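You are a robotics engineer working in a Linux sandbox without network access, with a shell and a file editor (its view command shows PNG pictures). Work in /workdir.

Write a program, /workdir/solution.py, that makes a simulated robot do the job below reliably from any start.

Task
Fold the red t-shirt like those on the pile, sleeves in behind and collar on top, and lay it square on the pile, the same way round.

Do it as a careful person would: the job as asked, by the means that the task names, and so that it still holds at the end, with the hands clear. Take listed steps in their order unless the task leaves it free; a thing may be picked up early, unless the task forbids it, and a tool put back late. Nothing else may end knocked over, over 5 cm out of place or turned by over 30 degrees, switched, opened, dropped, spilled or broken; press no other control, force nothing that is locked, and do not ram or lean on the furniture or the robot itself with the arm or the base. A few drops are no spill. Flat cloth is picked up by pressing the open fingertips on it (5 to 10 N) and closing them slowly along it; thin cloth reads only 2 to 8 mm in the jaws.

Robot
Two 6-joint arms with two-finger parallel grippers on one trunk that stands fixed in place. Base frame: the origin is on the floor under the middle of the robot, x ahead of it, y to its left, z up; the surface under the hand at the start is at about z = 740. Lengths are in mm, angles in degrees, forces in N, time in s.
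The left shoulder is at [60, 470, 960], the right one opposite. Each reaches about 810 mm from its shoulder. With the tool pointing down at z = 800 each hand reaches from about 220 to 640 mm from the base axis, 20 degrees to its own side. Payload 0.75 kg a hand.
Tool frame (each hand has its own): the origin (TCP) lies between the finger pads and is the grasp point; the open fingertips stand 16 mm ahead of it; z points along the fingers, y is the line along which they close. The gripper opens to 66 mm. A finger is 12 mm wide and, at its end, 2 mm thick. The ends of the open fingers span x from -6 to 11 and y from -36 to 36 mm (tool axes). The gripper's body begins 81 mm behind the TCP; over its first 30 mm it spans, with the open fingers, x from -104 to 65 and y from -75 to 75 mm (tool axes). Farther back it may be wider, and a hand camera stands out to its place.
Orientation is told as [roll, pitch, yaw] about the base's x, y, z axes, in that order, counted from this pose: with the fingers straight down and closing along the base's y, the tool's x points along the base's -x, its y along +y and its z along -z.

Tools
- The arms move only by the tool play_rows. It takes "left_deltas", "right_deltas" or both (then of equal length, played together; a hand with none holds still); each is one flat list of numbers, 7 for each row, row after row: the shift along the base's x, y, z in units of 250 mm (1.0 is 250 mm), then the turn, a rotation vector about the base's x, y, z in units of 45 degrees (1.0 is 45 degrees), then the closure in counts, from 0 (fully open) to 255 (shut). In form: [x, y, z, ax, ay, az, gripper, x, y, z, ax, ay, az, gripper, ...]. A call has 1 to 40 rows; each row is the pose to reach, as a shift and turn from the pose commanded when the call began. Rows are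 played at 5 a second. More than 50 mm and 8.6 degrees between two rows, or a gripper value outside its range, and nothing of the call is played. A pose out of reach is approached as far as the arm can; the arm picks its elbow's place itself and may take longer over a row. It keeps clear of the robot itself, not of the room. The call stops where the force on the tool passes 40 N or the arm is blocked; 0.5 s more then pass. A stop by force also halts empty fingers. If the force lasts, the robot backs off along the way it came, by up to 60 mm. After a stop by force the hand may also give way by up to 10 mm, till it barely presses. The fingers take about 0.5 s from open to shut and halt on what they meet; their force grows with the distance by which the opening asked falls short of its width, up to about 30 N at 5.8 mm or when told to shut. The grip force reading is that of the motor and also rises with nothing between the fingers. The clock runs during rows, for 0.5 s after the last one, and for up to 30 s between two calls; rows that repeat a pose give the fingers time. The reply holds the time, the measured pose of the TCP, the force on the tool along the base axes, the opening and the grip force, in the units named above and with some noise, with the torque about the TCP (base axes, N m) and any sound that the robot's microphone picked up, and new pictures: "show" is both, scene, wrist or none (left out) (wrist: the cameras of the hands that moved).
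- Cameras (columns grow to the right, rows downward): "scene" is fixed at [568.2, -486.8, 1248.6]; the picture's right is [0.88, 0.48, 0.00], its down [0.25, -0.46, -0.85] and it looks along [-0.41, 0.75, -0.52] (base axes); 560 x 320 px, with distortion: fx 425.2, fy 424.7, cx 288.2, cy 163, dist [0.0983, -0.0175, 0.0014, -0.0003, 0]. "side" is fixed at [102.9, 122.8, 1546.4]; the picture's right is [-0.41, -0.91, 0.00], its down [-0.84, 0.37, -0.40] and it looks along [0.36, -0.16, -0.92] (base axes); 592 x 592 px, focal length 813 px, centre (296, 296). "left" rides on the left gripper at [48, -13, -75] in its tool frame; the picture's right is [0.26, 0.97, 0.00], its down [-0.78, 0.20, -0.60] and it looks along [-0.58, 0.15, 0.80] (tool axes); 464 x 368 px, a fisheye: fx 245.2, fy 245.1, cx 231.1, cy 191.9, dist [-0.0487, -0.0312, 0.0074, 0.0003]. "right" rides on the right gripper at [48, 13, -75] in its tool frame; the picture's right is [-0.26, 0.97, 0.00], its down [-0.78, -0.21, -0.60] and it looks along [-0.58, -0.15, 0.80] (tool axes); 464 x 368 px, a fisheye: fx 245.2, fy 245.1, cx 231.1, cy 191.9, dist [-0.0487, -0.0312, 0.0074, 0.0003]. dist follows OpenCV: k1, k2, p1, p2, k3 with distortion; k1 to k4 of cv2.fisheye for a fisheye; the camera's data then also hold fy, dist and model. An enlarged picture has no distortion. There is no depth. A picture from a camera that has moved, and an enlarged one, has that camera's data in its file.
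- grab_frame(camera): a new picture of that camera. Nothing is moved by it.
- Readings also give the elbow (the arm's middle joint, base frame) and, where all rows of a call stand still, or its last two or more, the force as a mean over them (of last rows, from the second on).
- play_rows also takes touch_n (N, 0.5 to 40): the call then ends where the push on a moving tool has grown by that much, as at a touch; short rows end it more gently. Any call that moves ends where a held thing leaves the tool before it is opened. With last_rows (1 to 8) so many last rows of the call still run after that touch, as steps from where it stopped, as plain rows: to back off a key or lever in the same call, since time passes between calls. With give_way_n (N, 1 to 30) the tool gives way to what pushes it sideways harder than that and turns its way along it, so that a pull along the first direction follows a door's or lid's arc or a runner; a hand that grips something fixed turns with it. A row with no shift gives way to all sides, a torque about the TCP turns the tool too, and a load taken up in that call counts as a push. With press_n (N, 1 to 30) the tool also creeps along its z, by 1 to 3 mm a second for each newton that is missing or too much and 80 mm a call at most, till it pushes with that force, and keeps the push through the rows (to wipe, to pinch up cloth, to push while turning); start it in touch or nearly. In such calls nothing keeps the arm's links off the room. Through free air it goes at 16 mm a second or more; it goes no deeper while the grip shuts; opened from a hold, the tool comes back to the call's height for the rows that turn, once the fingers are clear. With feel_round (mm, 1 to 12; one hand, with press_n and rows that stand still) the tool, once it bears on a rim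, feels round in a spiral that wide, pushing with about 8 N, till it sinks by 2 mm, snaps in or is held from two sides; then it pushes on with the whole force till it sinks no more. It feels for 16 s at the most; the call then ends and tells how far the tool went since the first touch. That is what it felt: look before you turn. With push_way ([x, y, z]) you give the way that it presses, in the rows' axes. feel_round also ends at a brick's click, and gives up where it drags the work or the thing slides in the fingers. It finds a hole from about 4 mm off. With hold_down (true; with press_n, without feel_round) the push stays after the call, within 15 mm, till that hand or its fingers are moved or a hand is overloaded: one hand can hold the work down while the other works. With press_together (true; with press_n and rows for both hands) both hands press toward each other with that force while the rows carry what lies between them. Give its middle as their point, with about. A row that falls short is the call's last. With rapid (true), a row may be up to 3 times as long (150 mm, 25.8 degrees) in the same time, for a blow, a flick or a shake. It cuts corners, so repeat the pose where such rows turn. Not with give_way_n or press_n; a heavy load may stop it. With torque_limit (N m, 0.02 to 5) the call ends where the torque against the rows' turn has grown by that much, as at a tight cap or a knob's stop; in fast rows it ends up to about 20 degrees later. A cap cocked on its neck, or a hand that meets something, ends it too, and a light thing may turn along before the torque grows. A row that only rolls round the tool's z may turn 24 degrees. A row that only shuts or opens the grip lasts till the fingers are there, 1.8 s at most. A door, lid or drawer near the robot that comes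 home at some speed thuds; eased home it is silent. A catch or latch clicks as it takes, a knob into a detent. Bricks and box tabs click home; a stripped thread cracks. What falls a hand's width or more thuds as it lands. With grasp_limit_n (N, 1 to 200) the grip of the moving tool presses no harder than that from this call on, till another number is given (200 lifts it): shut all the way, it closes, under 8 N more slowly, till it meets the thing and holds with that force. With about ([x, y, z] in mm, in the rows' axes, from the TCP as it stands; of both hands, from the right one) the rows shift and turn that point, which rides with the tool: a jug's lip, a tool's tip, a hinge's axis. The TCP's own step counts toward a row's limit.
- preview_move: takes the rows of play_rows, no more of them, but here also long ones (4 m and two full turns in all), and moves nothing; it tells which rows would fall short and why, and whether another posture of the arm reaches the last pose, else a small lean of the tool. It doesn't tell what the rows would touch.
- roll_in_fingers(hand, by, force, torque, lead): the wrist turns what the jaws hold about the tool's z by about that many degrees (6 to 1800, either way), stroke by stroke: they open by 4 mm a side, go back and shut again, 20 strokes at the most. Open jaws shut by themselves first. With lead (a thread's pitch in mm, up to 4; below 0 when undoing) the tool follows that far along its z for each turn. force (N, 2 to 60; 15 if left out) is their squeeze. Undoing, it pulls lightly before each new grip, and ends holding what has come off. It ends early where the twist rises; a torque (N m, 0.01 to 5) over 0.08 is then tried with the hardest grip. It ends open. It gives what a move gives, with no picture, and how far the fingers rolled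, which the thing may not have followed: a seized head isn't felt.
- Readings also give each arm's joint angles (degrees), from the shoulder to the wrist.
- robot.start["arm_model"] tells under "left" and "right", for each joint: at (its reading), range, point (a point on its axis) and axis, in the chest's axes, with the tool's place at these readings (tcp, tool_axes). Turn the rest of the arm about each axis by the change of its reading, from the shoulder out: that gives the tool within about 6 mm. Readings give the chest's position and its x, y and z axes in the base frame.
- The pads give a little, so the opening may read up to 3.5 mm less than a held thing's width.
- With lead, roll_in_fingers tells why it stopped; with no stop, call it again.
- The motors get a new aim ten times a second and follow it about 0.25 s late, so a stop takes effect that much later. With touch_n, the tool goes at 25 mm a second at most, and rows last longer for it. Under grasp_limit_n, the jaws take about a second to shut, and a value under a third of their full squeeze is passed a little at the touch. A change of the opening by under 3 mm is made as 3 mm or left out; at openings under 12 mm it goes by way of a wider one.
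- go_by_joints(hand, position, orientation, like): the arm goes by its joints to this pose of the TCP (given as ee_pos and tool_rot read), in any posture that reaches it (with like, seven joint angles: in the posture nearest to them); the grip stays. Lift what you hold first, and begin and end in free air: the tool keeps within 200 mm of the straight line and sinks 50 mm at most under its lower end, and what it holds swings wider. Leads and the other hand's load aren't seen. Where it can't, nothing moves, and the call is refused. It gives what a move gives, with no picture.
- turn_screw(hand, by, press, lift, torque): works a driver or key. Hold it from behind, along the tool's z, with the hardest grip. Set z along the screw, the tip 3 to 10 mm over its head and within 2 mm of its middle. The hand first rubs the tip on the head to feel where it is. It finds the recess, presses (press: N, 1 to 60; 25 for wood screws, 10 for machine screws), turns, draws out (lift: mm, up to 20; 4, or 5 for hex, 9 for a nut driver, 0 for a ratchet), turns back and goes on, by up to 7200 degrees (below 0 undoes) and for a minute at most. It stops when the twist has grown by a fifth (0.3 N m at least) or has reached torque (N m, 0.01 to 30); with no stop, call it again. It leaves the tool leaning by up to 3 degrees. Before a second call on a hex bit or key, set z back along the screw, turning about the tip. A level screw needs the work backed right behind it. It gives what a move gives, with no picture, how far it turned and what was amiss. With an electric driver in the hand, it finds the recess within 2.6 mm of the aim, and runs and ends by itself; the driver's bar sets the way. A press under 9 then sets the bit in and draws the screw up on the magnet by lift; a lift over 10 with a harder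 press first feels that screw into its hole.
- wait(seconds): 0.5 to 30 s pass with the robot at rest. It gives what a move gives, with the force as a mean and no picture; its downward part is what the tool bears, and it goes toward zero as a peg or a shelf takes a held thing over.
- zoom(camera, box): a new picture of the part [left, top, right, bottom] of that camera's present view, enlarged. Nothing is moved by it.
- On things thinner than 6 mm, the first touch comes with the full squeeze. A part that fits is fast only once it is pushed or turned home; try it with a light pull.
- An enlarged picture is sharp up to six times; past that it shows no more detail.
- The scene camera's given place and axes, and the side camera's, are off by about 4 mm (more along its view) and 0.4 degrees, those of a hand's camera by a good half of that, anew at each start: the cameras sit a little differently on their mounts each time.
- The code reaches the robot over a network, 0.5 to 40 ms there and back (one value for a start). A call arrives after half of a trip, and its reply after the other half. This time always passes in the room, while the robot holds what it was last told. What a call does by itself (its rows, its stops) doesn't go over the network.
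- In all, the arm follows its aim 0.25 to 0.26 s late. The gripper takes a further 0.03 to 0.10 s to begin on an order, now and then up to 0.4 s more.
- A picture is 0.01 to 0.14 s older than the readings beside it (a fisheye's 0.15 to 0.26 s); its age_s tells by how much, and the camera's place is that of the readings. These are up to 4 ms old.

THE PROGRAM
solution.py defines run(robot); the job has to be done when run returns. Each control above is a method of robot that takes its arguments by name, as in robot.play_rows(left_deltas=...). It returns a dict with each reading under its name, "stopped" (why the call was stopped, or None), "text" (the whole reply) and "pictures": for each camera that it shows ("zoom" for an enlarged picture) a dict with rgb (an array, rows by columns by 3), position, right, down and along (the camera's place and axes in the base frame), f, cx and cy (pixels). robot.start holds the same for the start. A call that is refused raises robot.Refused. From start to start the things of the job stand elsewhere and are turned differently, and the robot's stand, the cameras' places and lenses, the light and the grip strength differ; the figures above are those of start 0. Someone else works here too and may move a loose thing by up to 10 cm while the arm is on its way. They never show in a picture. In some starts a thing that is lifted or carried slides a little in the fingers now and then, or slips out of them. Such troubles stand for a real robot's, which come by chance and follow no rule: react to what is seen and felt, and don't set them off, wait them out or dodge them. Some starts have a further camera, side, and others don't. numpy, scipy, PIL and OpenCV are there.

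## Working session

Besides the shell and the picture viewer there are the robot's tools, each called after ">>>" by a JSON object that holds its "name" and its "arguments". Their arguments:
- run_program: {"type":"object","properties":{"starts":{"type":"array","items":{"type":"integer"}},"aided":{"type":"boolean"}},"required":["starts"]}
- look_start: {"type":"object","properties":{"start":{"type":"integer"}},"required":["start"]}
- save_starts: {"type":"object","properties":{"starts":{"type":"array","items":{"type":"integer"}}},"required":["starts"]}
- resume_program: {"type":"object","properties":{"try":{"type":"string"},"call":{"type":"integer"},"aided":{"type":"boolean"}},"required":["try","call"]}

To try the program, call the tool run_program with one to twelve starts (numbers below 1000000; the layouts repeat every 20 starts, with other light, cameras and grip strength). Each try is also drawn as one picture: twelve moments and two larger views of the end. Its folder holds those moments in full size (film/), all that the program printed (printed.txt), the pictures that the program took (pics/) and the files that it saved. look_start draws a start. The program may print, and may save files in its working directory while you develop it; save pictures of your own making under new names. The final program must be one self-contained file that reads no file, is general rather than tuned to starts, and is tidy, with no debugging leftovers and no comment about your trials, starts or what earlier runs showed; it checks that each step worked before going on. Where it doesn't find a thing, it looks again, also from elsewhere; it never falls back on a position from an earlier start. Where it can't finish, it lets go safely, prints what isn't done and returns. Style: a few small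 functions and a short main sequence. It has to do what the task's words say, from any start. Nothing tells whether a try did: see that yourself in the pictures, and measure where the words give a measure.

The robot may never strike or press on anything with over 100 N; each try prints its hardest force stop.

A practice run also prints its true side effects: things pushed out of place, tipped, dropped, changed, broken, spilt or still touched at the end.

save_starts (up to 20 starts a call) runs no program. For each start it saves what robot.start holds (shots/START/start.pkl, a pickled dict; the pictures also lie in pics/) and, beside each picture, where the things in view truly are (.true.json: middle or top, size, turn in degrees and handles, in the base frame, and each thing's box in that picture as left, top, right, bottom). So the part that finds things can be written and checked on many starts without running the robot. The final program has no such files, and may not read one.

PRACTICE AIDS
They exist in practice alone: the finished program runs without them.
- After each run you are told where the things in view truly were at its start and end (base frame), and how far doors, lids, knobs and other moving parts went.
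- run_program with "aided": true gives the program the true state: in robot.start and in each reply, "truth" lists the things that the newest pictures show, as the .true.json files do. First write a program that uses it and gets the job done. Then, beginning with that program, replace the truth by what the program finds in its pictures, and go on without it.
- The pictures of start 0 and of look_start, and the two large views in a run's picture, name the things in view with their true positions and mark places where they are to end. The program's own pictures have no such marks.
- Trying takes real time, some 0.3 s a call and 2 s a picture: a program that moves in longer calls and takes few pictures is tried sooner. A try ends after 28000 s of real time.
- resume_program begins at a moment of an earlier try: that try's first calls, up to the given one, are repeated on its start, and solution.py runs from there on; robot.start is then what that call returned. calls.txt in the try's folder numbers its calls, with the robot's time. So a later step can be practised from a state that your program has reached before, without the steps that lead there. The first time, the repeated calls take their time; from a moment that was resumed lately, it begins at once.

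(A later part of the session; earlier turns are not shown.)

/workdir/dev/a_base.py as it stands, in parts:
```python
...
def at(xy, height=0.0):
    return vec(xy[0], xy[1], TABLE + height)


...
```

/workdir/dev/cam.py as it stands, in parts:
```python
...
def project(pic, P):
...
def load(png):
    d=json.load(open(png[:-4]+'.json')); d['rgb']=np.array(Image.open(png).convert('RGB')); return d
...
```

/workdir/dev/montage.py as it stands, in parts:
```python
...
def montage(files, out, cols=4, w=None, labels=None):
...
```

View /workdir/dev/m1.png

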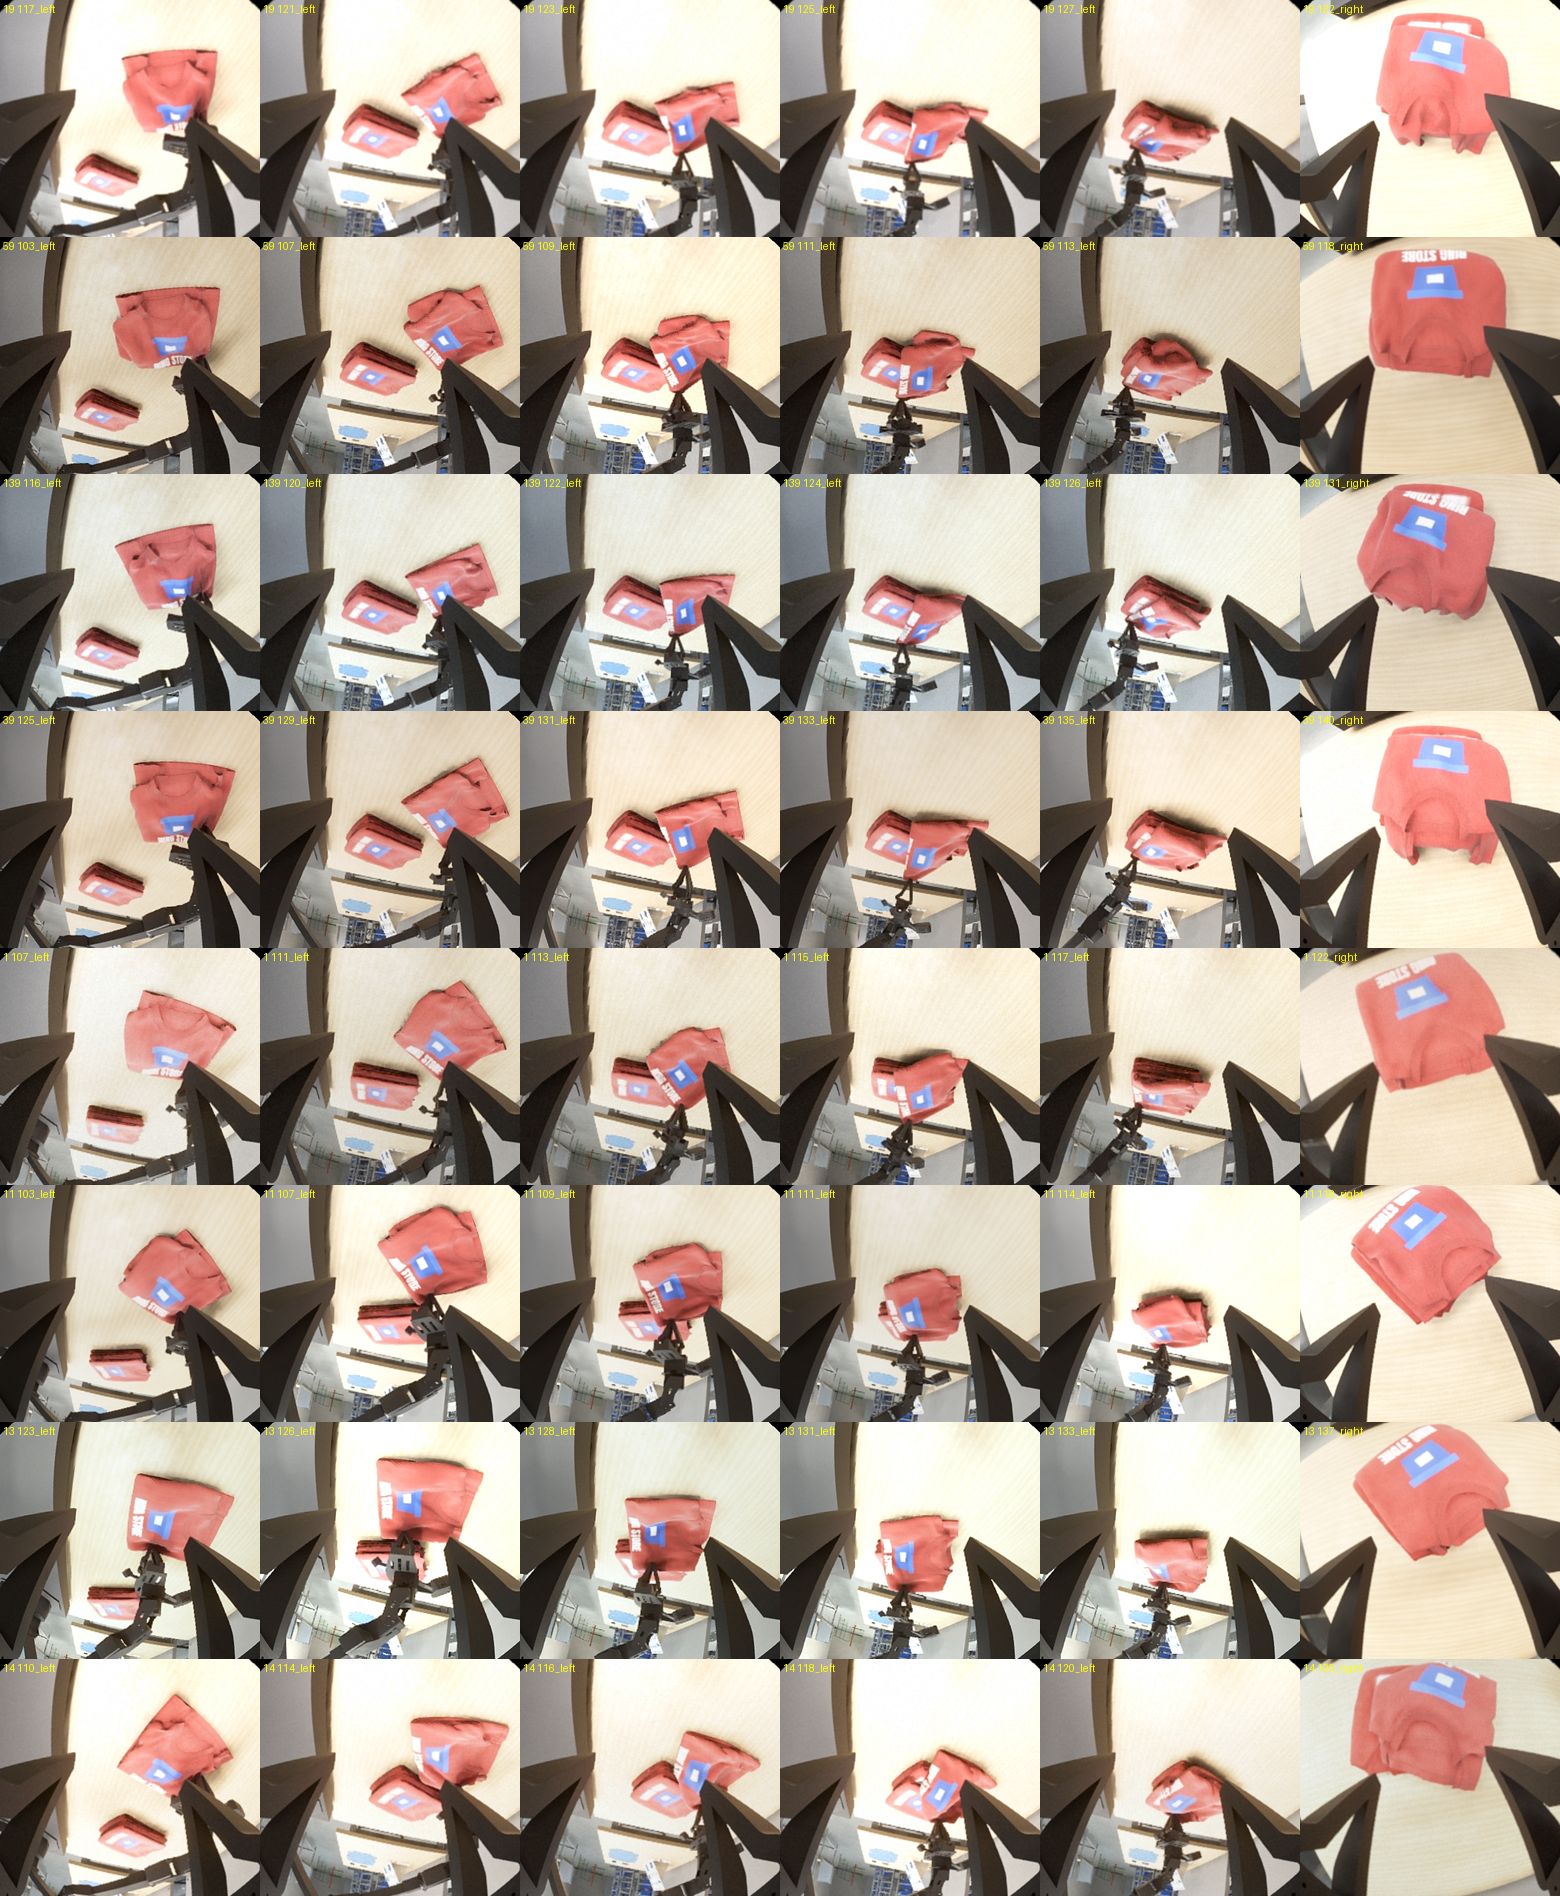

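```bash
cd /workdir/runs; tail -12 012_start29/log.txt | cut -c1-330; echo; for s in 17 119 13; do echo == $s; awk '/^landed/{n++} n==2' 012_start$s/log.txt | grep -E "pinch|shift|bear" | head -34 | sed 's/t=[0-9.\/]* //' | cut -c1-150; done
```

```text
pile [ 326.5 -450.7   17. ] [208.6 173.2] 0.92
  find_pile:424 t=95.6/992 r aim=[ 326.5 -450.7  910.    17.     0.     0. ] lag=[-3.1  4.2  9. ] F=[4.0, 0.3, 0.8] gap=66.1
near [ 323.3 -446.5  919. ] [-3.2  0.8 -1.3]
  find_pile:424 t=97.2/995 r aim=[ 286.7 -525.6  845.    17.     0.     0. ] lag=[-0.5  6.4 14. ] F=[0.6, 0.4, 2.1] gap=66.1
near [ 286.2 -519.3  859. ] [-2.8  1.7 -1.3]
  find_pile:427 t=98.4/998 r aim=[ 286.7 -525.6  935.    17.     0.     0. ] lag=[-3.2  7.6  5.3] F=[0.1, 0.1, -1.4] gap=66.1
TRUE top [342.0, -442.0, 792.0] 16.0 0
spin [333.5 -10.8 177.1] [430.  -20.   55.8] [ 81.3 -92. ] 38.60027930120924
  slide:461 t=108.4/1155 l aim=[539.3  30.5 748.9 -68.1  -6.6  16.5] lag=[0. 0. 0.] F=[8.7, -7.3, 1.6] gap=0.0
  slide:461 t=108.4/1155 r aim=[309.7 -68.2 749.  -65.8   1.1  -1.6] lag=[0. 0. 0.] F=[1.8, 4.6, 2.3] gap=0.0
   >> ["left joints allow a turn about the tool's z of: [140.0, -200.0]", "right joints allow a turn about the tool's z of: [50.0, -290.0]", 'stops so far: 2, the hardest at 40 N', 'stopped in row 4 (left hand): the force on the tool passed its limit at 40 N (the readings are from after the stop); the commanded pose is now the m
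ABORT slide

== 17
  pinch:486 l aim=[637.   55.8 778.5 101.4   3.9  10.8] lag=[-2.4 -2.4 -0.1] F=[-1.0, -0.2, 2.3] gap=41.4
  pinch:486 r aim=[633.  -91.4 778.5 -98.6   4.  -10.6] lag=[-6.   0.3 -2.6] F=[-1.6, 0.1, 1.4] gap=42.1
shift left [-5.7  3.5] lean [ 3.9 10.8]
shift right [-21.5   1. ] lean [  4.  -10.6]
  pinch:493 l aim=[633.7  61.8 758.5 101.4   3.9  10.8] lag=[-2.9 -0.8 -2.2] F=[2.3, -1.1, 0.5] gap=41.4
  pinch:493 r aim=[617.5 -90.7 758.5 -98.6   4.  -10.6] lag=[-2.7 -5.8 -5.4] F=[-6.7, -4.6, 1.5] gap=42.1
  pinch:494 l aim=[634.2  60.1 735.5 101.4   3.9  10.8] lag=[ 4.7 -5.3 17.6] F=[0.5, -0.1, 11.1] gap=41.1
  pinch:494 r aim=[614.2 -84.6 735.5 -98.6   4.  -10.6] lag=[ 5.3 -2.8  8.1] F=[1.8, 0.3, 9.5] gap=42.1
  pinch:497 l aim=[634.2  60.1 734.3 101.4   3.9  10.8] lag=[ 0.9 -5.4 12.1] F=[1.6, -1.7, 6.6] gap=0.0
  pinch:497 r aim=[614.2 -84.6 734.3 -98.6   4.  -10.6] lag=[-0.2  0.7  4.6] F=[-0.7, -1.0, 6.9] gap=0.0
  pinch:498 l aim=[631.3  59.3 751.  101.4   3.9  10.8] lag=[-4.3  0.8 -3.4] F=[-5.8, 3.4, 2.1] gap=0.0
  pinch:498 r aim=[611.5 -90.4 751.  -98.6   4.  -10.6] lag=[-7.9 -1.8 -9.5] F=[-5.1, -3.6, 0.7] gap=0.0
pinch left 0 0.0 {'gap': 42, 'bite': 28, 'tilt': 4, 'stay': 0}
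pinch right 0 0.0 {'gap': 42, 'bite': 28, 'tilt': 4, 'stay': 0}
  pinch:486 l aim=[635.9  55.6 779.9 101.4   6.9  11.4] lag=[-4.8 -2.9 -4. ] F=[-3.1, 1.9, 0.9] gap=48.0
  pinch:486 r aim=[631.9 -91.2 779.9 -98.6   6.9 -11. ] lag=[-2.8 -0.7 -5.5] F=[2.0, 1.6, 0.5] gap=47.5
shift left [0.9 5.6] lean [ 6.9 11.4]
shift right [-17.9   4.2] lean [  6.9 -11. ]
  pinch:493 l aim=[641.6  64.1 759.9 101.4   6.9  11.4] lag=[-3.1  0.3 -2.6] F=[0.2, -0.7, 0.8] gap=48.0
  pinch:493 r aim=[616.8 -86.4 759.9 -98.6   6.9 -11. ] lag=[-0.2 -4.6 -3.4] F=[-0.4, -0.4, 0.1] gap=47.5
  pinch:494 l aim=[639.9  61.  736.9 101.4   6.9  11.4] lag=[ 5.1 -0.2 17. ] F=[-1.3, 1.3, 8.8] gap=47.9
  pinch:494 r aim=[614.2 -82.4 736.9 -98.6   6.9 -11. ] lag=[ 3.6 -3.2  5.7] F=[2.8, 1.1, 7.0] gap=47.4
  pinch:497 l aim=[639.9  61.  734.6 101.4   6.9  11.4] lag=[ 1.7 -1.5 11.9] F=[-0.6, 0.9, 7.0] gap=0.0
  pinch:497 r aim=[614.2 -82.4 734.6 -98.6   6.9 -11. ] lag=[ 0.5 -0.   3.5] F=[3.2, 0.0, 6.8] gap=0.0
  pinch:498 l aim=[636.8  61.2 751.  101.4   6.9  11.4] lag=[-1.4  2.5 -4.2] F=[0.4, -1.0, 3.8] gap=0.0
  pinch:498 r aim=[614.  -87.1 751.  -98.6   6.9 -11. ] lag=[-6.5 -1.8 -7.4] F=[-6.6, -4.3, 2.3] gap=0.0
pinch left 1 0.0 {'gap': 42, 'bite': 28, 'tilt': 4, 'stay': 0}
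pinch right 1 0.0 {'gap': 42, 'bite': 28, 'tilt': 4, 'stay': 0}
  pinch:486 l aim=[635.1  55.5 777.5 101.4   1.   10.2] lag=[-2.6  6.1 -5.7] F=[-5.0, 2.5, 1.8] gap=53.9
  pinch:486 r aim=[631.1 -91.1 777.5 -98.6   1.  -10.1] lag=[-2.8 -3.1 -4.5] F=[-3.0, -2.3, 1.2] gap=54.3
shift left [10.1  8.3] lean [ 1.  10.2]
shift right [-1.4  8.5] lean [  1.  -10.1]
  pinch:493 l aim=[647.7  57.6 757.5 101.4   1.   10.2] lag=[-3.7 -1.7 -0.1] F=[3.6, -2.1, 4.6] gap=53.7
  pinch:493 r aim=[632.4 -79.4 757.5 -98.6   1.  -10.1] lag=[-1.1 -3.5 -0.7] F=[2.2, 1.0, 1.0] gap=54.3
== 119
  pinch:486 l aim=[621.9  71.6 778.5  90.7   4.   10.1] lag=[-3.1  1.3  0.5] F=[-0.1, -1.2, 1.7] gap=41.6
  pinch:486 r aim=[624.9 -92.2 778.5 -89.3   4.   -9.9] lag=[-2.5 -0.6 -1.9] F=[-0.2, -0.6, 2.2] gap=40.9
shift left [-6.4 -8.2] lean [ 4.  10.1]
shift right [-14.2  -3.7] lean [ 4.  -9.9]
  pinch:493 l aim=[618.6  62.1 758.5  90.7   4.   10.1] lag=[-1.3  4.8  0.4] F=[0.5, 0.2, 1.2] gap=41.6
  pinch:493 r aim=[613.2 -95.4 758.5 -89.3   4.   -9.9] lag=[-1.2 -3.7 -1.9] F=[-0.6, -0.4, 1.7] gap=40.9
  pinch:494 l aim=[616.8  58.6 735.5  90.7   4.   10.1] lag=[ 5.7  2.1 13.5] F=[1.5, -0.6, 9.0] gap=41.3
  pinch:494 r aim=[611.9 -92.2 735.5 -89.3   4.   -9.9] lag=[ 5.5 -2.  11.4] F=[3.5, 0.5, 9.3] gap=40.6
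  pinch:497 l aim=[616.8  58.6 734.3  90.7   4.   10.1] lag=[-0.1  0.9  5.7] F=[-0.2, 0.0, 5.0] gap=0.0
  pinch:497 r aim=[611.9 -92.2 734.3 -89.3   4.   -9.9] lag=[ 2.4 -0.2  6.6] F=[1.3, 0.7, 6.3] gap=0.0
  pinch:498 l aim=[615.5  63.4 751.   90.7   4.   10.1] lag=[-7.8  1.2 -6.6] F=[-5.9, 3.7, 2.2] gap=0.0
  pinch:498 r aim=[610.7 -95.9 751.  -89.3   4.   -9.9] lag=[-5.6 -2.7 -9.1] F=[-4.4, -3.1, 0.9] gap=0.0
pinch left 0 0.0 {'gap': 42, 'bite': 28, 'tilt': 4, 'stay': 0}
pinch right 0 0.0 {'gap': 42, 'bite': 28, 'tilt': 4, 'stay': 0}
  pinch:486 l aim=[620.8  71.6 779.9  90.7   7.   10.1] lag=[-5.4  1.  -4.1] F=[1.6, -1.6, 0.4] gap=47.9
  pinch:486 r aim=[623.7 -92.2 779.9 -89.3   7.   -9.9] lag=[-3.9 -0.5 -5.9] F=[0.6, 0.2, 0.7] gap=47.6
shift left [-9.7 -2. ] lean [ 7.  10.1]
shift right [-13.6  -5.1] lean [ 7.  -9.9]
  pinch:493 l aim=[616.5  68.6 759.9  90.7   7.   10.1] lag=[-1.8  4.6  1.1] F=[1.1, -0.4, 1.2] gap=47.9
  pinch:493 r aim=[614.  -96.8 759.9 -89.3   7.   -9.9] lag=[-1.5 -1.   0.6] F=[-0.3, 1.0, 1.7] gap=47.6
  pinch:494 l aim=[612.9  65.  736.9  90.7   7.   10.1] lag=[ 5.5  3.  12.6] F=[1.7, -0.4, 9.9] gap=47.6
  pinch:494 r aim=[611.6 -96.3 736.9 -89.3   7.   -9.9] lag=[ 3.3  1.7 10.8] F=[3.7, 0.7, 10.0] gap=47.6
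  pinch:497 l aim=[612.9  65.  734.6  90.7   7.   10.1] lag=[1.  1.3 7.5] F=[1.8, 0.1, 5.1] gap=2.4
  pinch:497 r aim=[611.6 -96.3 734.6 -89.3   7.   -9.9] lag=[0.6 2.6 7.2] F=[-0.5, 0.0, 6.5] gap=0.0
  pinch:498 l aim=[611.1  69.6 751.   90.7   7.   10.1] lag=[-7.8  1.8 -6.4] F=[-4.6, 3.9, 0.7] gap=2.4
  pinch:498 r aim=[610.1 -97.3 751.  -89.3   7.   -9.9] lag=[-4.6 -2.6 -7. ] F=[-6.9, -3.4, 1.7] gap=0.0
pinch left 1 2.4 {'gap': 42, 'bite': 28, 'tilt': 4, 'stay': 0}
pinch right 1 0.0 {'gap': 42, 'bite': 28, 'tilt': 4, 'stay': 0}
  pinch:486 r aim=[622.9 -92.2 777.5 -89.3   1.  -10. ] lag=[-2.5 -5.  -6.5] F=[-7.1, -5.3, 1.3] gap=53.9
shift right [-3.3 -0. ] lean [  1. -10.]
  pinch:493 r aim=[622.1 -87.2 757.5 -89.3   1.  -10. ] lag=[-0.5 -3.7 -1.8] F=[-0.9, -0.8, 1.3] gap=53.9
  pinch:494 r aim=[620.1 -88.5 734.5 -89.3   1.  -10. ] lag=[ 7.1  2.  16.6] F=[2.3, 1.6, 12.7] gap=53.5
  pinch:497 r aim=[620.1 -88.5 734.1 -89.3   1.  -10. ] lag=[1.5 2.7 7.6] F=[-3.7, -0.9, 7.4] gap=0.0
  pinch:498 r aim=[619.6 -92.2 751.  -89.3   1.  -10. ] lag=[-6.6  0.1 -6.1] F=[-7.6, -3.9, 0.9] gap=0.0
== 13
  pinch:486 l aim=[626.5  72.4 778.5 114.4   3.6  11.7] lag=[-2.7  0.1 -1. ] F=[0.9, -1.1, 0.3] gap=41.6
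  pinch:486 r aim=[ 633.3  -90.4  778.5 -109.6    3.8  -11.3] lag=[-4.9 -1.  -1.8] F=[-1.6, -0.9, 0.8] gap=43.0
shift left [-4.4 -7.1] lean [ 3.6 11.7]
shift right [-14.    0.9] lean [  3.8 -11.3]
  pinch:493 l aim=[624.8  65.2 758.5 114.4   3.6  11.7] lag=[-0.8  3.8 -0.6] F=[1.2, 0.0, 1.7] gap=41.6
  pinch:493 r aim=[ 624.2  -88.5  758.5 -109.6    3.8  -11.3] lag=[-1.2 -5.7 -0. ] F=[0.7, 0.6, 1.4] gap=43.0
  pinch:494 l aim=[622.9  61.5 735.5 114.4   3.6  11.7] lag=[ 5.1  0.6 10.3] F=[1.7, 0.0, 9.6] gap=41.6
  pinch:494 r aim=[ 620.6  -83.8  735.5 -109.6    3.8  -11.3] lag=[ 5.2 -3.5 10.8] F=[1.9, -0.3, 8.6] gap=42.8
  pinch:497 l aim=[622.9  61.5 734.3 114.4   3.6  11.7] lag=[ 0.5 -3.5  9.4] F=[2.4, -1.1, 7.7] gap=0.7
  pinch:497 r aim=[ 620.6  -83.8  734.3 -109.6    3.8  -11.3] lag=[0.6 1.  8.4] F=[-1.7, -2.0, 7.9] gap=0.0
  pinch:498 l aim=[622.1  65.3 751.  114.4   3.6  11.7] lag=[-7.3 -1.  -5.3] F=[-5.1, 4.4, 2.2] gap=0.7
  pinch:498 r aim=[ 619.3  -89.6  751.  -109.6    3.8  -11.3] lag=[-7.7 -0.1 -6.3] F=[-7.0, -3.1, 1.0] gap=0.0
pinch left 0 0.7 {'gap': 42, 'bite': 28, 'tilt': 4, 'stay': 0}
pinch right 0 0.0 {'gap': 42, 'bite': 28, 'tilt': 4, 'stay': 0}
  pinch:486 l aim=[625.5  72.  779.9 114.4   6.4  12.9] lag=[-5.9  1.3 -8.3] F=[-1.2, 0.1, 0.0] gap=47.9
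  pinch:486 r aim=[ 632.3  -90.1  779.9 -109.6    6.6  -12.3] lag=[-7.  -0.  -6.2] F=[-6.8, -3.0, 2.0] gap=47.7
shift left [-1.4 -2.5] lean [ 6.4 12.9]
shift right [-4.3  1.2] lean [  6.6 -12.3]
  pinch:493 l aim=[630.   68.2 759.9 114.4   6.4  12.9] lag=[-2.9 -1.3 -0.1] F=[0.2, -0.8, 1.0] gap=47.9
  pinch:493 r aim=[ 635.   -88.9  759.9 -109.6    6.6  -12.3] lag=[-3.7  1.4  0.3] F=[0.5, 0.4, 1.0] gap=47.7
  pinch:494 l aim=[627.   70.7 736.9 114.4   6.4  12.9] lag=[ 0.3 -5.   9.5] F=[2.5, -0.4, 9.3] gap=48.1
  pinch:494 r aim=[ 631.7  -90.3  736.9 -109.6    6.6  -12.3] lag=[0.9 3.5 9.6] F=[2.8, 1.1, 9.5] gap=47.7
  pinch:497 l aim=[627.   70.7 734.6 114.4   6.4  12.9] lag=[-2.  -7.7 10.4] F=[2.0, -1.5, 8.1] gap=1.6
  pinch:497 r aim=[ 631.7  -90.3  734.6 -109.6    6.6  -12.3] lag=[-1.4  6.3  8. ] F=[-0.5, 1.5, 9.7] gap=0.0
  pinch:498 l aim=[624.1  69.4 751.  114.4   6.4  12.9] lag=[-6.   0.2 -4.3] F=[-6.4, 3.6, 3.2] gap=1.6
  pinch:498 r aim=[ 628.   -88.9  751.  -109.6    6.6  -12.3] lag=[-7.5 -0.5 -5.9] F=[-6.4, -3.6, 2.2] gap=0.0
pinch left 1 1.6 {'gap': 42, 'bite': 28, 'tilt': 4, 'stay': 0}
pinch right 1 0.0 {'gap': 42, 'bite': 28, 'tilt': 4, 'stay': 0}
  pinch:486 r aim=[ 631.5  -89.8  777.5 -109.6    0.9  -10.3] lag=[-1.9 -5.  -7.8] F=[-0.9, -0.6, 0.9] gap=54.0
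shift right [2.  5.1] lean [  0.9 -10.3]
  pinch:493 r aim=[ 635.3  -79.7  757.5 -109.6    0.9  -10.3] lag=[-0.8 -4.   0. ] F=[0.3, 0.8, 1.0] gap=54.0
  pinch:494 r aim=[ 634.2  -80.7  734.5 -109.6    0.9  -10.3] lag=[ 4.8  1.9 14.2] F=[2.3, 0.5, 11.6] gap=53.6
  pinch:497 r aim=[ 634.2  -80.7  734.1 -109.6    0.9  -10.3] lag=[-1.   4.8  8.2] F=[-0.2, 1.0, 6.6] gap=2.2
  pinch:498 r aim=[ 633.5  -84.7  751.  -109.6    0.9  -10.3] lag=[-8.5  1.5 -6.8] F=[-6.4, -3.2, 2.3] gap=2.2
```

```bash
cd /workdir/dev; cat > at.py <<'EOF'
import sys,glob
from cam import *; from montage import montage
# pictures of the hand cameras that follow the n-th side survey picture: at.py run n count cols w starts
run=sys.argv[1]; n=int(sys.argv[2]); cnt=int(sys.argv[3]); cols=int(sys.argv[4]); w=int(sys.argv[5]); ims=[];L=[]
for st in sys.argv[6:]:
    d=f'/workdir/runs/{run}_start{st}/pics/'; k=sorted(glob.glob(d+'*_side.png'))[n][-12:-9]
    fs=[f for f in sorted(glob.glob(d+'*.png')) if f.split('/')[-1][:3]>k and ('left' in f or 'right' in f)][:cnt]
    for f in fs: ims.append(load(f)['rgb'][40:330,60:400]); L.append(st+' '+f.split('/')[-1][:-4])
montage(ims,'/workdir/dev/m1.png',cols,w,L)
EOF
python3 at.py 012 5 4 4 330 17 119 13
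```

```text
(no output)
```

View /workdir/dev/m1.png

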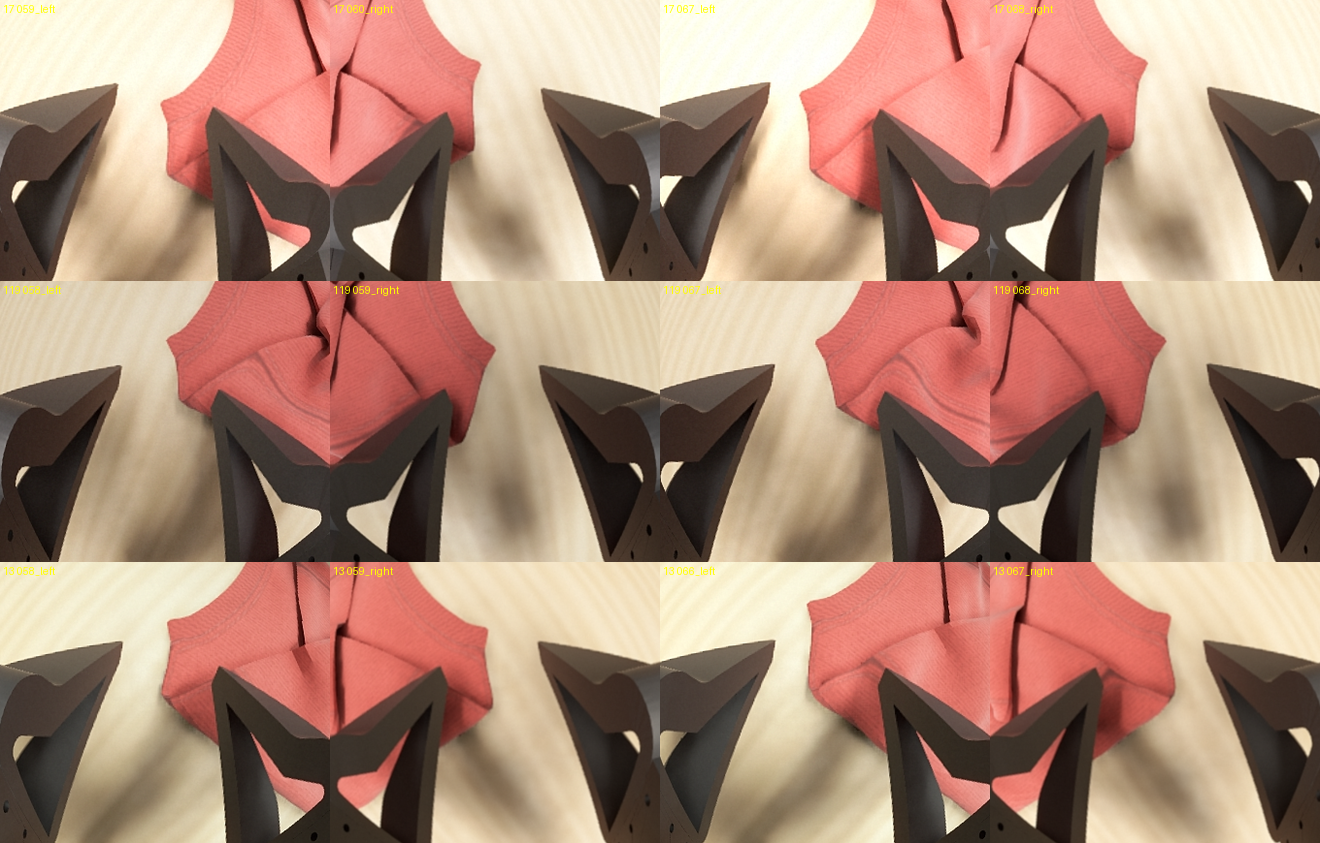

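```bash
cd /workdir/dev; cat > sf.py <<'EOF'
import sys,glob,re,json
from cam import *; from montage import montage
G={}; exec(open('a_base.py').read()+open('b_act.py').read(),G)
# side-camera view in the shirt's frame after survey k, with the nominal folded outline
run=sys.argv[1]; idx=[int(i) for i in sys.argv[2].split(',')]; cols=int(sys.argv[3]); w=int(sys.argv[4]); ims=[];L=[]
for st in sys.argv[5:]:
    d=f'/workdir/runs/{run}_start{st}/'; fs=sorted(glob.glob(d+'pics/*_side.png'))
    sv=[np.array(re.search(r'\[(.*?)\]',l).group(1).split(),float) for l in open(d+'log.txt') if l.startswith('survey')]
    for i in idx:
        pose=sv[i-1]; U,V=np.meshgrid(np.arange(460,-15,-1.),np.arange(150,-150,-1.),indexing='ij')
        xy=G['place'](pose,np.dstack([U,V])); p=load(fs[i]); uv=project(p,np.dstack([xy,np.full_like(U,745)])).astype(np.float32)-.5
        im=cv2.remap(p['rgb'],uv[...,0],uv[...,1],cv2.INTER_CUBIC); im=np.clip((im.astype(float)-20)*1.35,0,255).astype(np.uint8)
        s=-1 if i<5 else 1; fl=np.array([(0,90),(0,14),(265,14),(247,-25),(343,-80),(407,37),(428,90)])*(1,s)
        cv2.polylines(im,[np.int32(np.c_[150-fl[:,1],460-fl[:,0]])],True,(0,255,255),1)
        ims.append(im); L.append(f'{st} s{i}')
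montage(ims,'/workdir/dev/m1.png',cols,w,L)
EOF
python3 sf.py 012 3 6 260 19 59 119 139 39 1 11 13 17 29 24 14; grep -E "fold:|landed" ../runs/012_start59/log.txt | head -14 | cut -c1-150;  grep -E "^shift" ../runs/012_start{59,13}/log.txt | head -20
```

```text
  fold:537 t=22.1/180 r aim=[ 516.7 -214.4  751.   -29.8    0.     0. ] lag=[-6.7  0.7 -8.7] F=[4.7, 3.0, -0.9] gap=2.3
  fold:537 t=22.1/180 l aim=[ 231. -142.  751.    0.    0.    0.] lag=[ 4.   7.8 -4.3] F=[-1.0, 6.5, 1.7] gap=2.0
  fold:539 t=25.7/251 r aim=[517.9  27.5 755.   29.3   0.    0. ] lag=[-3.5 -6.5 -4.1] F=[-5.8, -5.8, 1.8] gap=2.3
  fold:539 t=25.7/251 l aim=[231.5 -40.2 749.   -0.5   0.1  15. ] lag=[-2.8  1.6 -5.9] F=[2.7, -4.9, 1.4] gap=2.0
landed [2.3, 2.0]
  fold:541 t=33.5/376 r aim=[517.9  27.5 861.   29.3   0.    0. ] lag=[ -5.9  -3.7 -27.2] F=[0.4, -1.3, -2.7] gap=22.4
  fold:541 t=33.5/376 l aim=[231.7 -20.2 861.   -0.5   0.    0. ] lag=[ 2.4  4.9 -2.8] F=[-0.6, 5.0, 0.1] gap=22.1
  fold:537 t=58.1/589 l aim=[516.7 214.4 751.   29.8   0.    0. ] lag=[-5.  -1.8 -8.5] F=[5.8, -4.0, -0.7] gap=2.3
  fold:537 t=58.1/589 r aim=[231. 142. 751.   0.   0.   0.] lag=[ 3.3 -6.5 -1.3] F=[-2.7, -5.2, 1.3] gap=2.3
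  fold:539 t=61.7/652 l aim=[507.5 -31.5 755.  -34.1   0.    0. ] lag=[-1.3  5.9 -3.8] F=[-3.9, 3.7, 2.4] gap=2.3
  fold:539 t=61.7/652 r aim=[227.9  60.2 749.   -4.3  -0.6 -15. ] lag=[-4.  -3.4 -6.7] F=[3.3, 7.0, -0.4] gap=2.3
landed [2.3, 2.3]
  fold:541 t=70.1/771 l aim=[507.5 -31.5 861.  -34.1   0.    0. ] lag=[ -4.3   4.3 -26.3] F=[1.2, -1.6, -2.0] gap=22.4
  fold:541 t=70.1/771 r aim=[226.4  40.2 861.   -4.3   0.    0. ] lag=[-0.3 -4.4 -2. ] F=[-2.5, -7.1, -1.0] gap=22.1
../runs/012_start59/log.txt:shift right [-7.5 -4.5] lean [-4.4 -2.2]
../runs/012_start59/log.txt:shift left [7.4 6.5] lean [-7.7 -4.1]
../runs/012_start59/log.txt:shift left [-3.5  0.7] lean [-2.   3.5]
../runs/012_start59/log.txt:shift right [ -7.4 -10.9] lean [-7.3  3.9]
../runs/012_start59/log.txt:shift left [-4.6 -2.8] lean [ 3.  12.6]
../runs/012_start59/log.txt:shift right [-23.7  -1. ] lean [  3.1 -12.5]
../runs/012_start59/log.txt:shift right [-2.4  4.9] lean [11.3 -4. ]
../runs/012_start13/log.txt:shift right [-6.8 -1.4] lean [-2.  -3.4]
../runs/012_start13/log.txt:shift left [-0.4  5.2] lean [-0.1 -4. ]
../runs/012_start13/log.txt:shift left [-4.3 -2.6] lean [-2.2  3.3]
../runs/012_start13/log.txt:shift right [ -7.5 -11. ] lean [-0.2  4. ]
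../runs/012_start13/log.txt:shift left [-4.4 -7.1] lean [ 3.6 11.7]
../runs/012_start13/log.txt:shift right [-14.    0.9] lean [  3.8 -11.3]
../runs/012_start13/log.txt:shift left [-1.4 -2.5] lean [ 6.4 12.9]
../runs/012_start13/log.txt:shift right [-4.3  1.2] lean [  6.6 -12.3]
../runs/012_start13/log.txt:shift right [2.  5.1] lean [  0.9 -10.3]
../runs/012_start13/log.txt:shift right [-0.1  0.7] lean [  1.3 -11.9]
```

View /workdir/dev/m1.png

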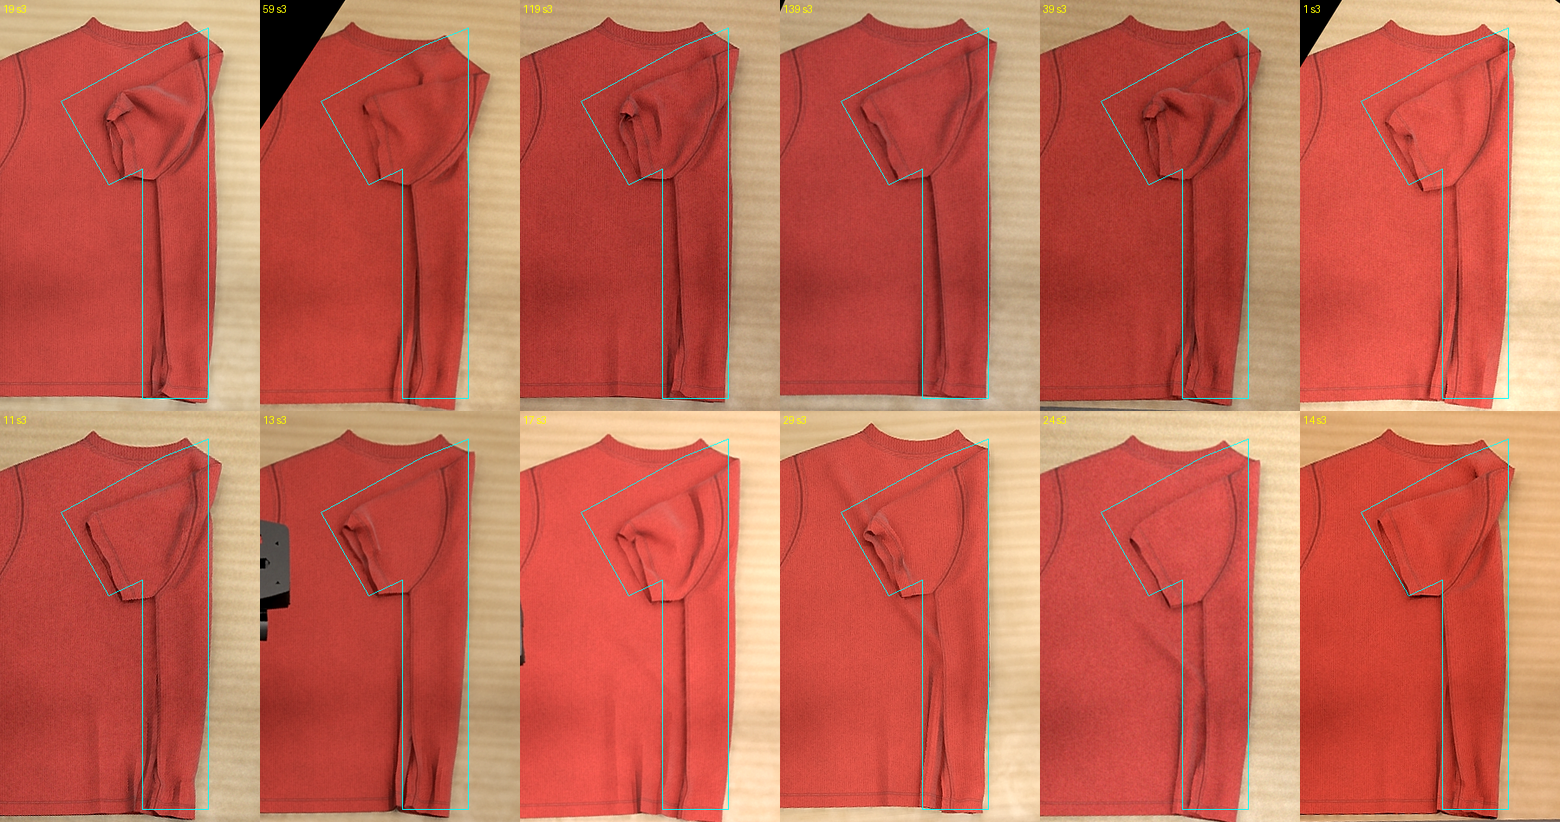

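```bash
cd /workdir/runs; grep ">>" 012_start*/log.txt | cut -c1-900; grep -E "^survey" 012_start29/log.txt | cut -c1-170; sed -n 18,30p 012_start59/calls.txt | cut -c1-160; tail -4 012_start29/calls.txt | cut -c1-200; ls 012_start29/film; for s in 19 59 139 39 1 11 13 24 14; do grep -E "^spin" -A4 012_start$s/log.txt | grep -E "spin|survey" | cut -c1-75; done
```

```text
012_start29/log.txt:   >> ["left joints allow a turn about the tool's z of: [230.0, -110.0]", "right joints allow a turn about the tool's z of: [110.0, -230.0]", 'stops so far: 1, the hardest at 40 N', 'stopped in row 1 (left hand): the force on the tool passed its limit at 40 N (the readings are from after the stop); the commanded pose is now the measured one']
012_start29/log.txt:   >> ["left joints allow a turn about the tool's z of: [140.0, -200.0]", "right joints allow a turn about the tool's z of: [50.0, -290.0]", 'stops so far: 2, the hardest at 40 N', 'stopped in row 4 (left hand): the force on the tool passed its limit at 40 N (the readings are from after the stop); the commanded pose is now the measured one']
survey [184.5  -2.8   0.1] {} None seen 1.0 [array([ 3.9,  3.4, -0.4]), array([-1.3,  1.4, -0.4])]
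survey [226.1 118.4  -2. ] {} None seen 1.0 [array([ 4. ,  3.9, -1.3]), array([-1.8,  1.1,  0.2])]
survey [209.9  37.8  -6.1] {'right': array([82.2, 87.6])} None seen 0.98 [array([ 4.9,  4.5, -0.2]), array([-1.8,  0.8, -0.4])]
survey [ 234.3 -113.6    3.2] {'right': array([ 87.6, 107.4])} None seen 0.99 [array([5.3, 4.2, 0.2]), array([-2.2,  0.8, -1. ])]
survey [206.2 -21.4  -0.1] {'right': array([101.8,  93.5]), 'left': array([ 99.9, 116.1])} None seen 1.0 [array([5.5, 3.9, 0.7]), array([-3.1,  1.1, -1.3])]
survey [333.5 -10.8 177.1] None [212.7 228.1] seen 1.0 [array([5.5, 3.9, 0.7]), array([-3.1,  1.1, -1.3])]
18 19.4 s play_rows
19 20.4 s play_rows
20 22.1 s play_rows
21 25.7 s play_rows
22 33.5 s play_rows
23 36.7 s play_rows
24 36.8 s grab_frame
25 36.8 s grab_frame
26 36.9 s grab_frame
27 37.0 s grab_frame
28 42.9 s play_rows
29 45.7 s play_rows
30 45.8 s grab_frame
70 97.2 s grab_frame
71 98.4 s play_rows
72 107.1 s play_rows
73 108.4 s play_rows
00_0s.png
01_8s.png
02_16s.png
03_24s.png
04_35s.png
05_44s.png
06_56s.png
07_67s.png
08_78s.png
09_84s.png
10_96s.png
11_108s.png
spin [335.  -13.6 178.1] [430.  -20.  111.4] [ 87.1 -81.9] 44.8169093519154
  survey:399 t=125.1/1450 l aim=[ 300.  200. 1010.    0.    0.    0.] lag=[
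  survey:399 t=125.1/1450 r aim=[ 300. -200. 1010.    0.    0.    0.] lag=[
spin [336.6  -8.1 178.1] [430.  -20.  117.8] [ 83.3 -86.1] 42.1771120993510
  survey:399 t=115.8/1198 l aim=[ 300.  200. 1010.    0.    0.    0.] lag=[
  survey:399 t=115.8/1198 r aim=[ 300. -200. 1010.    0.    0.    0.] lag=[
spin [330.6  -8.5 180.8] [430.  -20.  120.9] [ 81.6 -84.9] 44.6306113565488
  survey:399 t=121.9/1376 l aim=[ 300.  200. 1010.    0.    0.    0.] lag=[
  survey:399 t=121.9/1376 r aim=[ 300. -200. 1010.    0.    0.    0.] lag=[
spin [331.5  -2.7 176.8] [430.  -20.  107.1] [ 71.6 -72.6] 41.4028320506807
  survey:399 t=125.3/1440 l aim=[ 300.  200. 1010.    0.    0.    0.] lag=[
  survey:399 t=125.3/1440 r aim=[ 300. -200. 1010.    0.    0.    0.] lag=[
spin [335.2 -18.3 176.3] [430.  -20.   89.4] [ 82.6 -84.2] 40.7347605643203
  survey:399 t=128.5/1481 l aim=[ 300.  200. 1010.    0.    0.    0.] lag=[
  survey:399 t=128.5/1481 r aim=[ 300. -200. 1010.    0.    0.    0.] lag=[
spin [327.6 -26.4 168.3] [430.  -20.   52.3] [ 92.4 -87.6] 34.7731067716208
  survey:399 t=115.8/1226 l aim=[ 300.  200. 1010.    0.    0.    0.] lag=[
  survey:399 t=115.8/1226 r aim=[ 300. -200. 1010.    0.    0.    0.] lag=[
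spin [343.  -23.3 180.6] [430.  -20.   93.4] [ 84.4 -88.2] 44.3029345363021
  survey:399 t=133.0/1517 l aim=[ 300.  200. 1010.    0.    0.    0.] lag=[
  survey:399 t=133.0/1517 r aim=[ 300. -200. 1010.    0.    0.    0.] lag=[
spin [427.4 -20.8  93.9] [430.  -20.    6.2] [84.7 86.5] 49.55290409072552
  survey:399 t=145.6/1617 l aim=[ 300.  200. 1010.    0.    0.    0.] lag=[
  survey:399 t=145.6/1617 r aim=[ 300. -200. 1010.    0.    0.    0.] lag=[
spin [336.3 -19.4 172. ] [430.  -20.  119.9] [ 85.2 -88.7] 35.8807650854805
  survey:399 t=117.9/1220 l aim=[ 300.  200. 1010.    0.    0.    0.] lag=[
  survey:399 t=117.9/1220 r aim=[ 300. -200. 1010.    0.    0.    0.] lag=[
spin [332.  -11.5 179.3] [430. -20.  69.] [ 83.5 -83.7] 44.24468300264061
  survey:399 t=138.2/1543 l aim=[ 300.  200. 1010.    0.    0.    0.] lag=[
  survey:399 t=138.2/1543 r aim=[ 300. -200. 1010.    0.    0.    0.] lag=[
```

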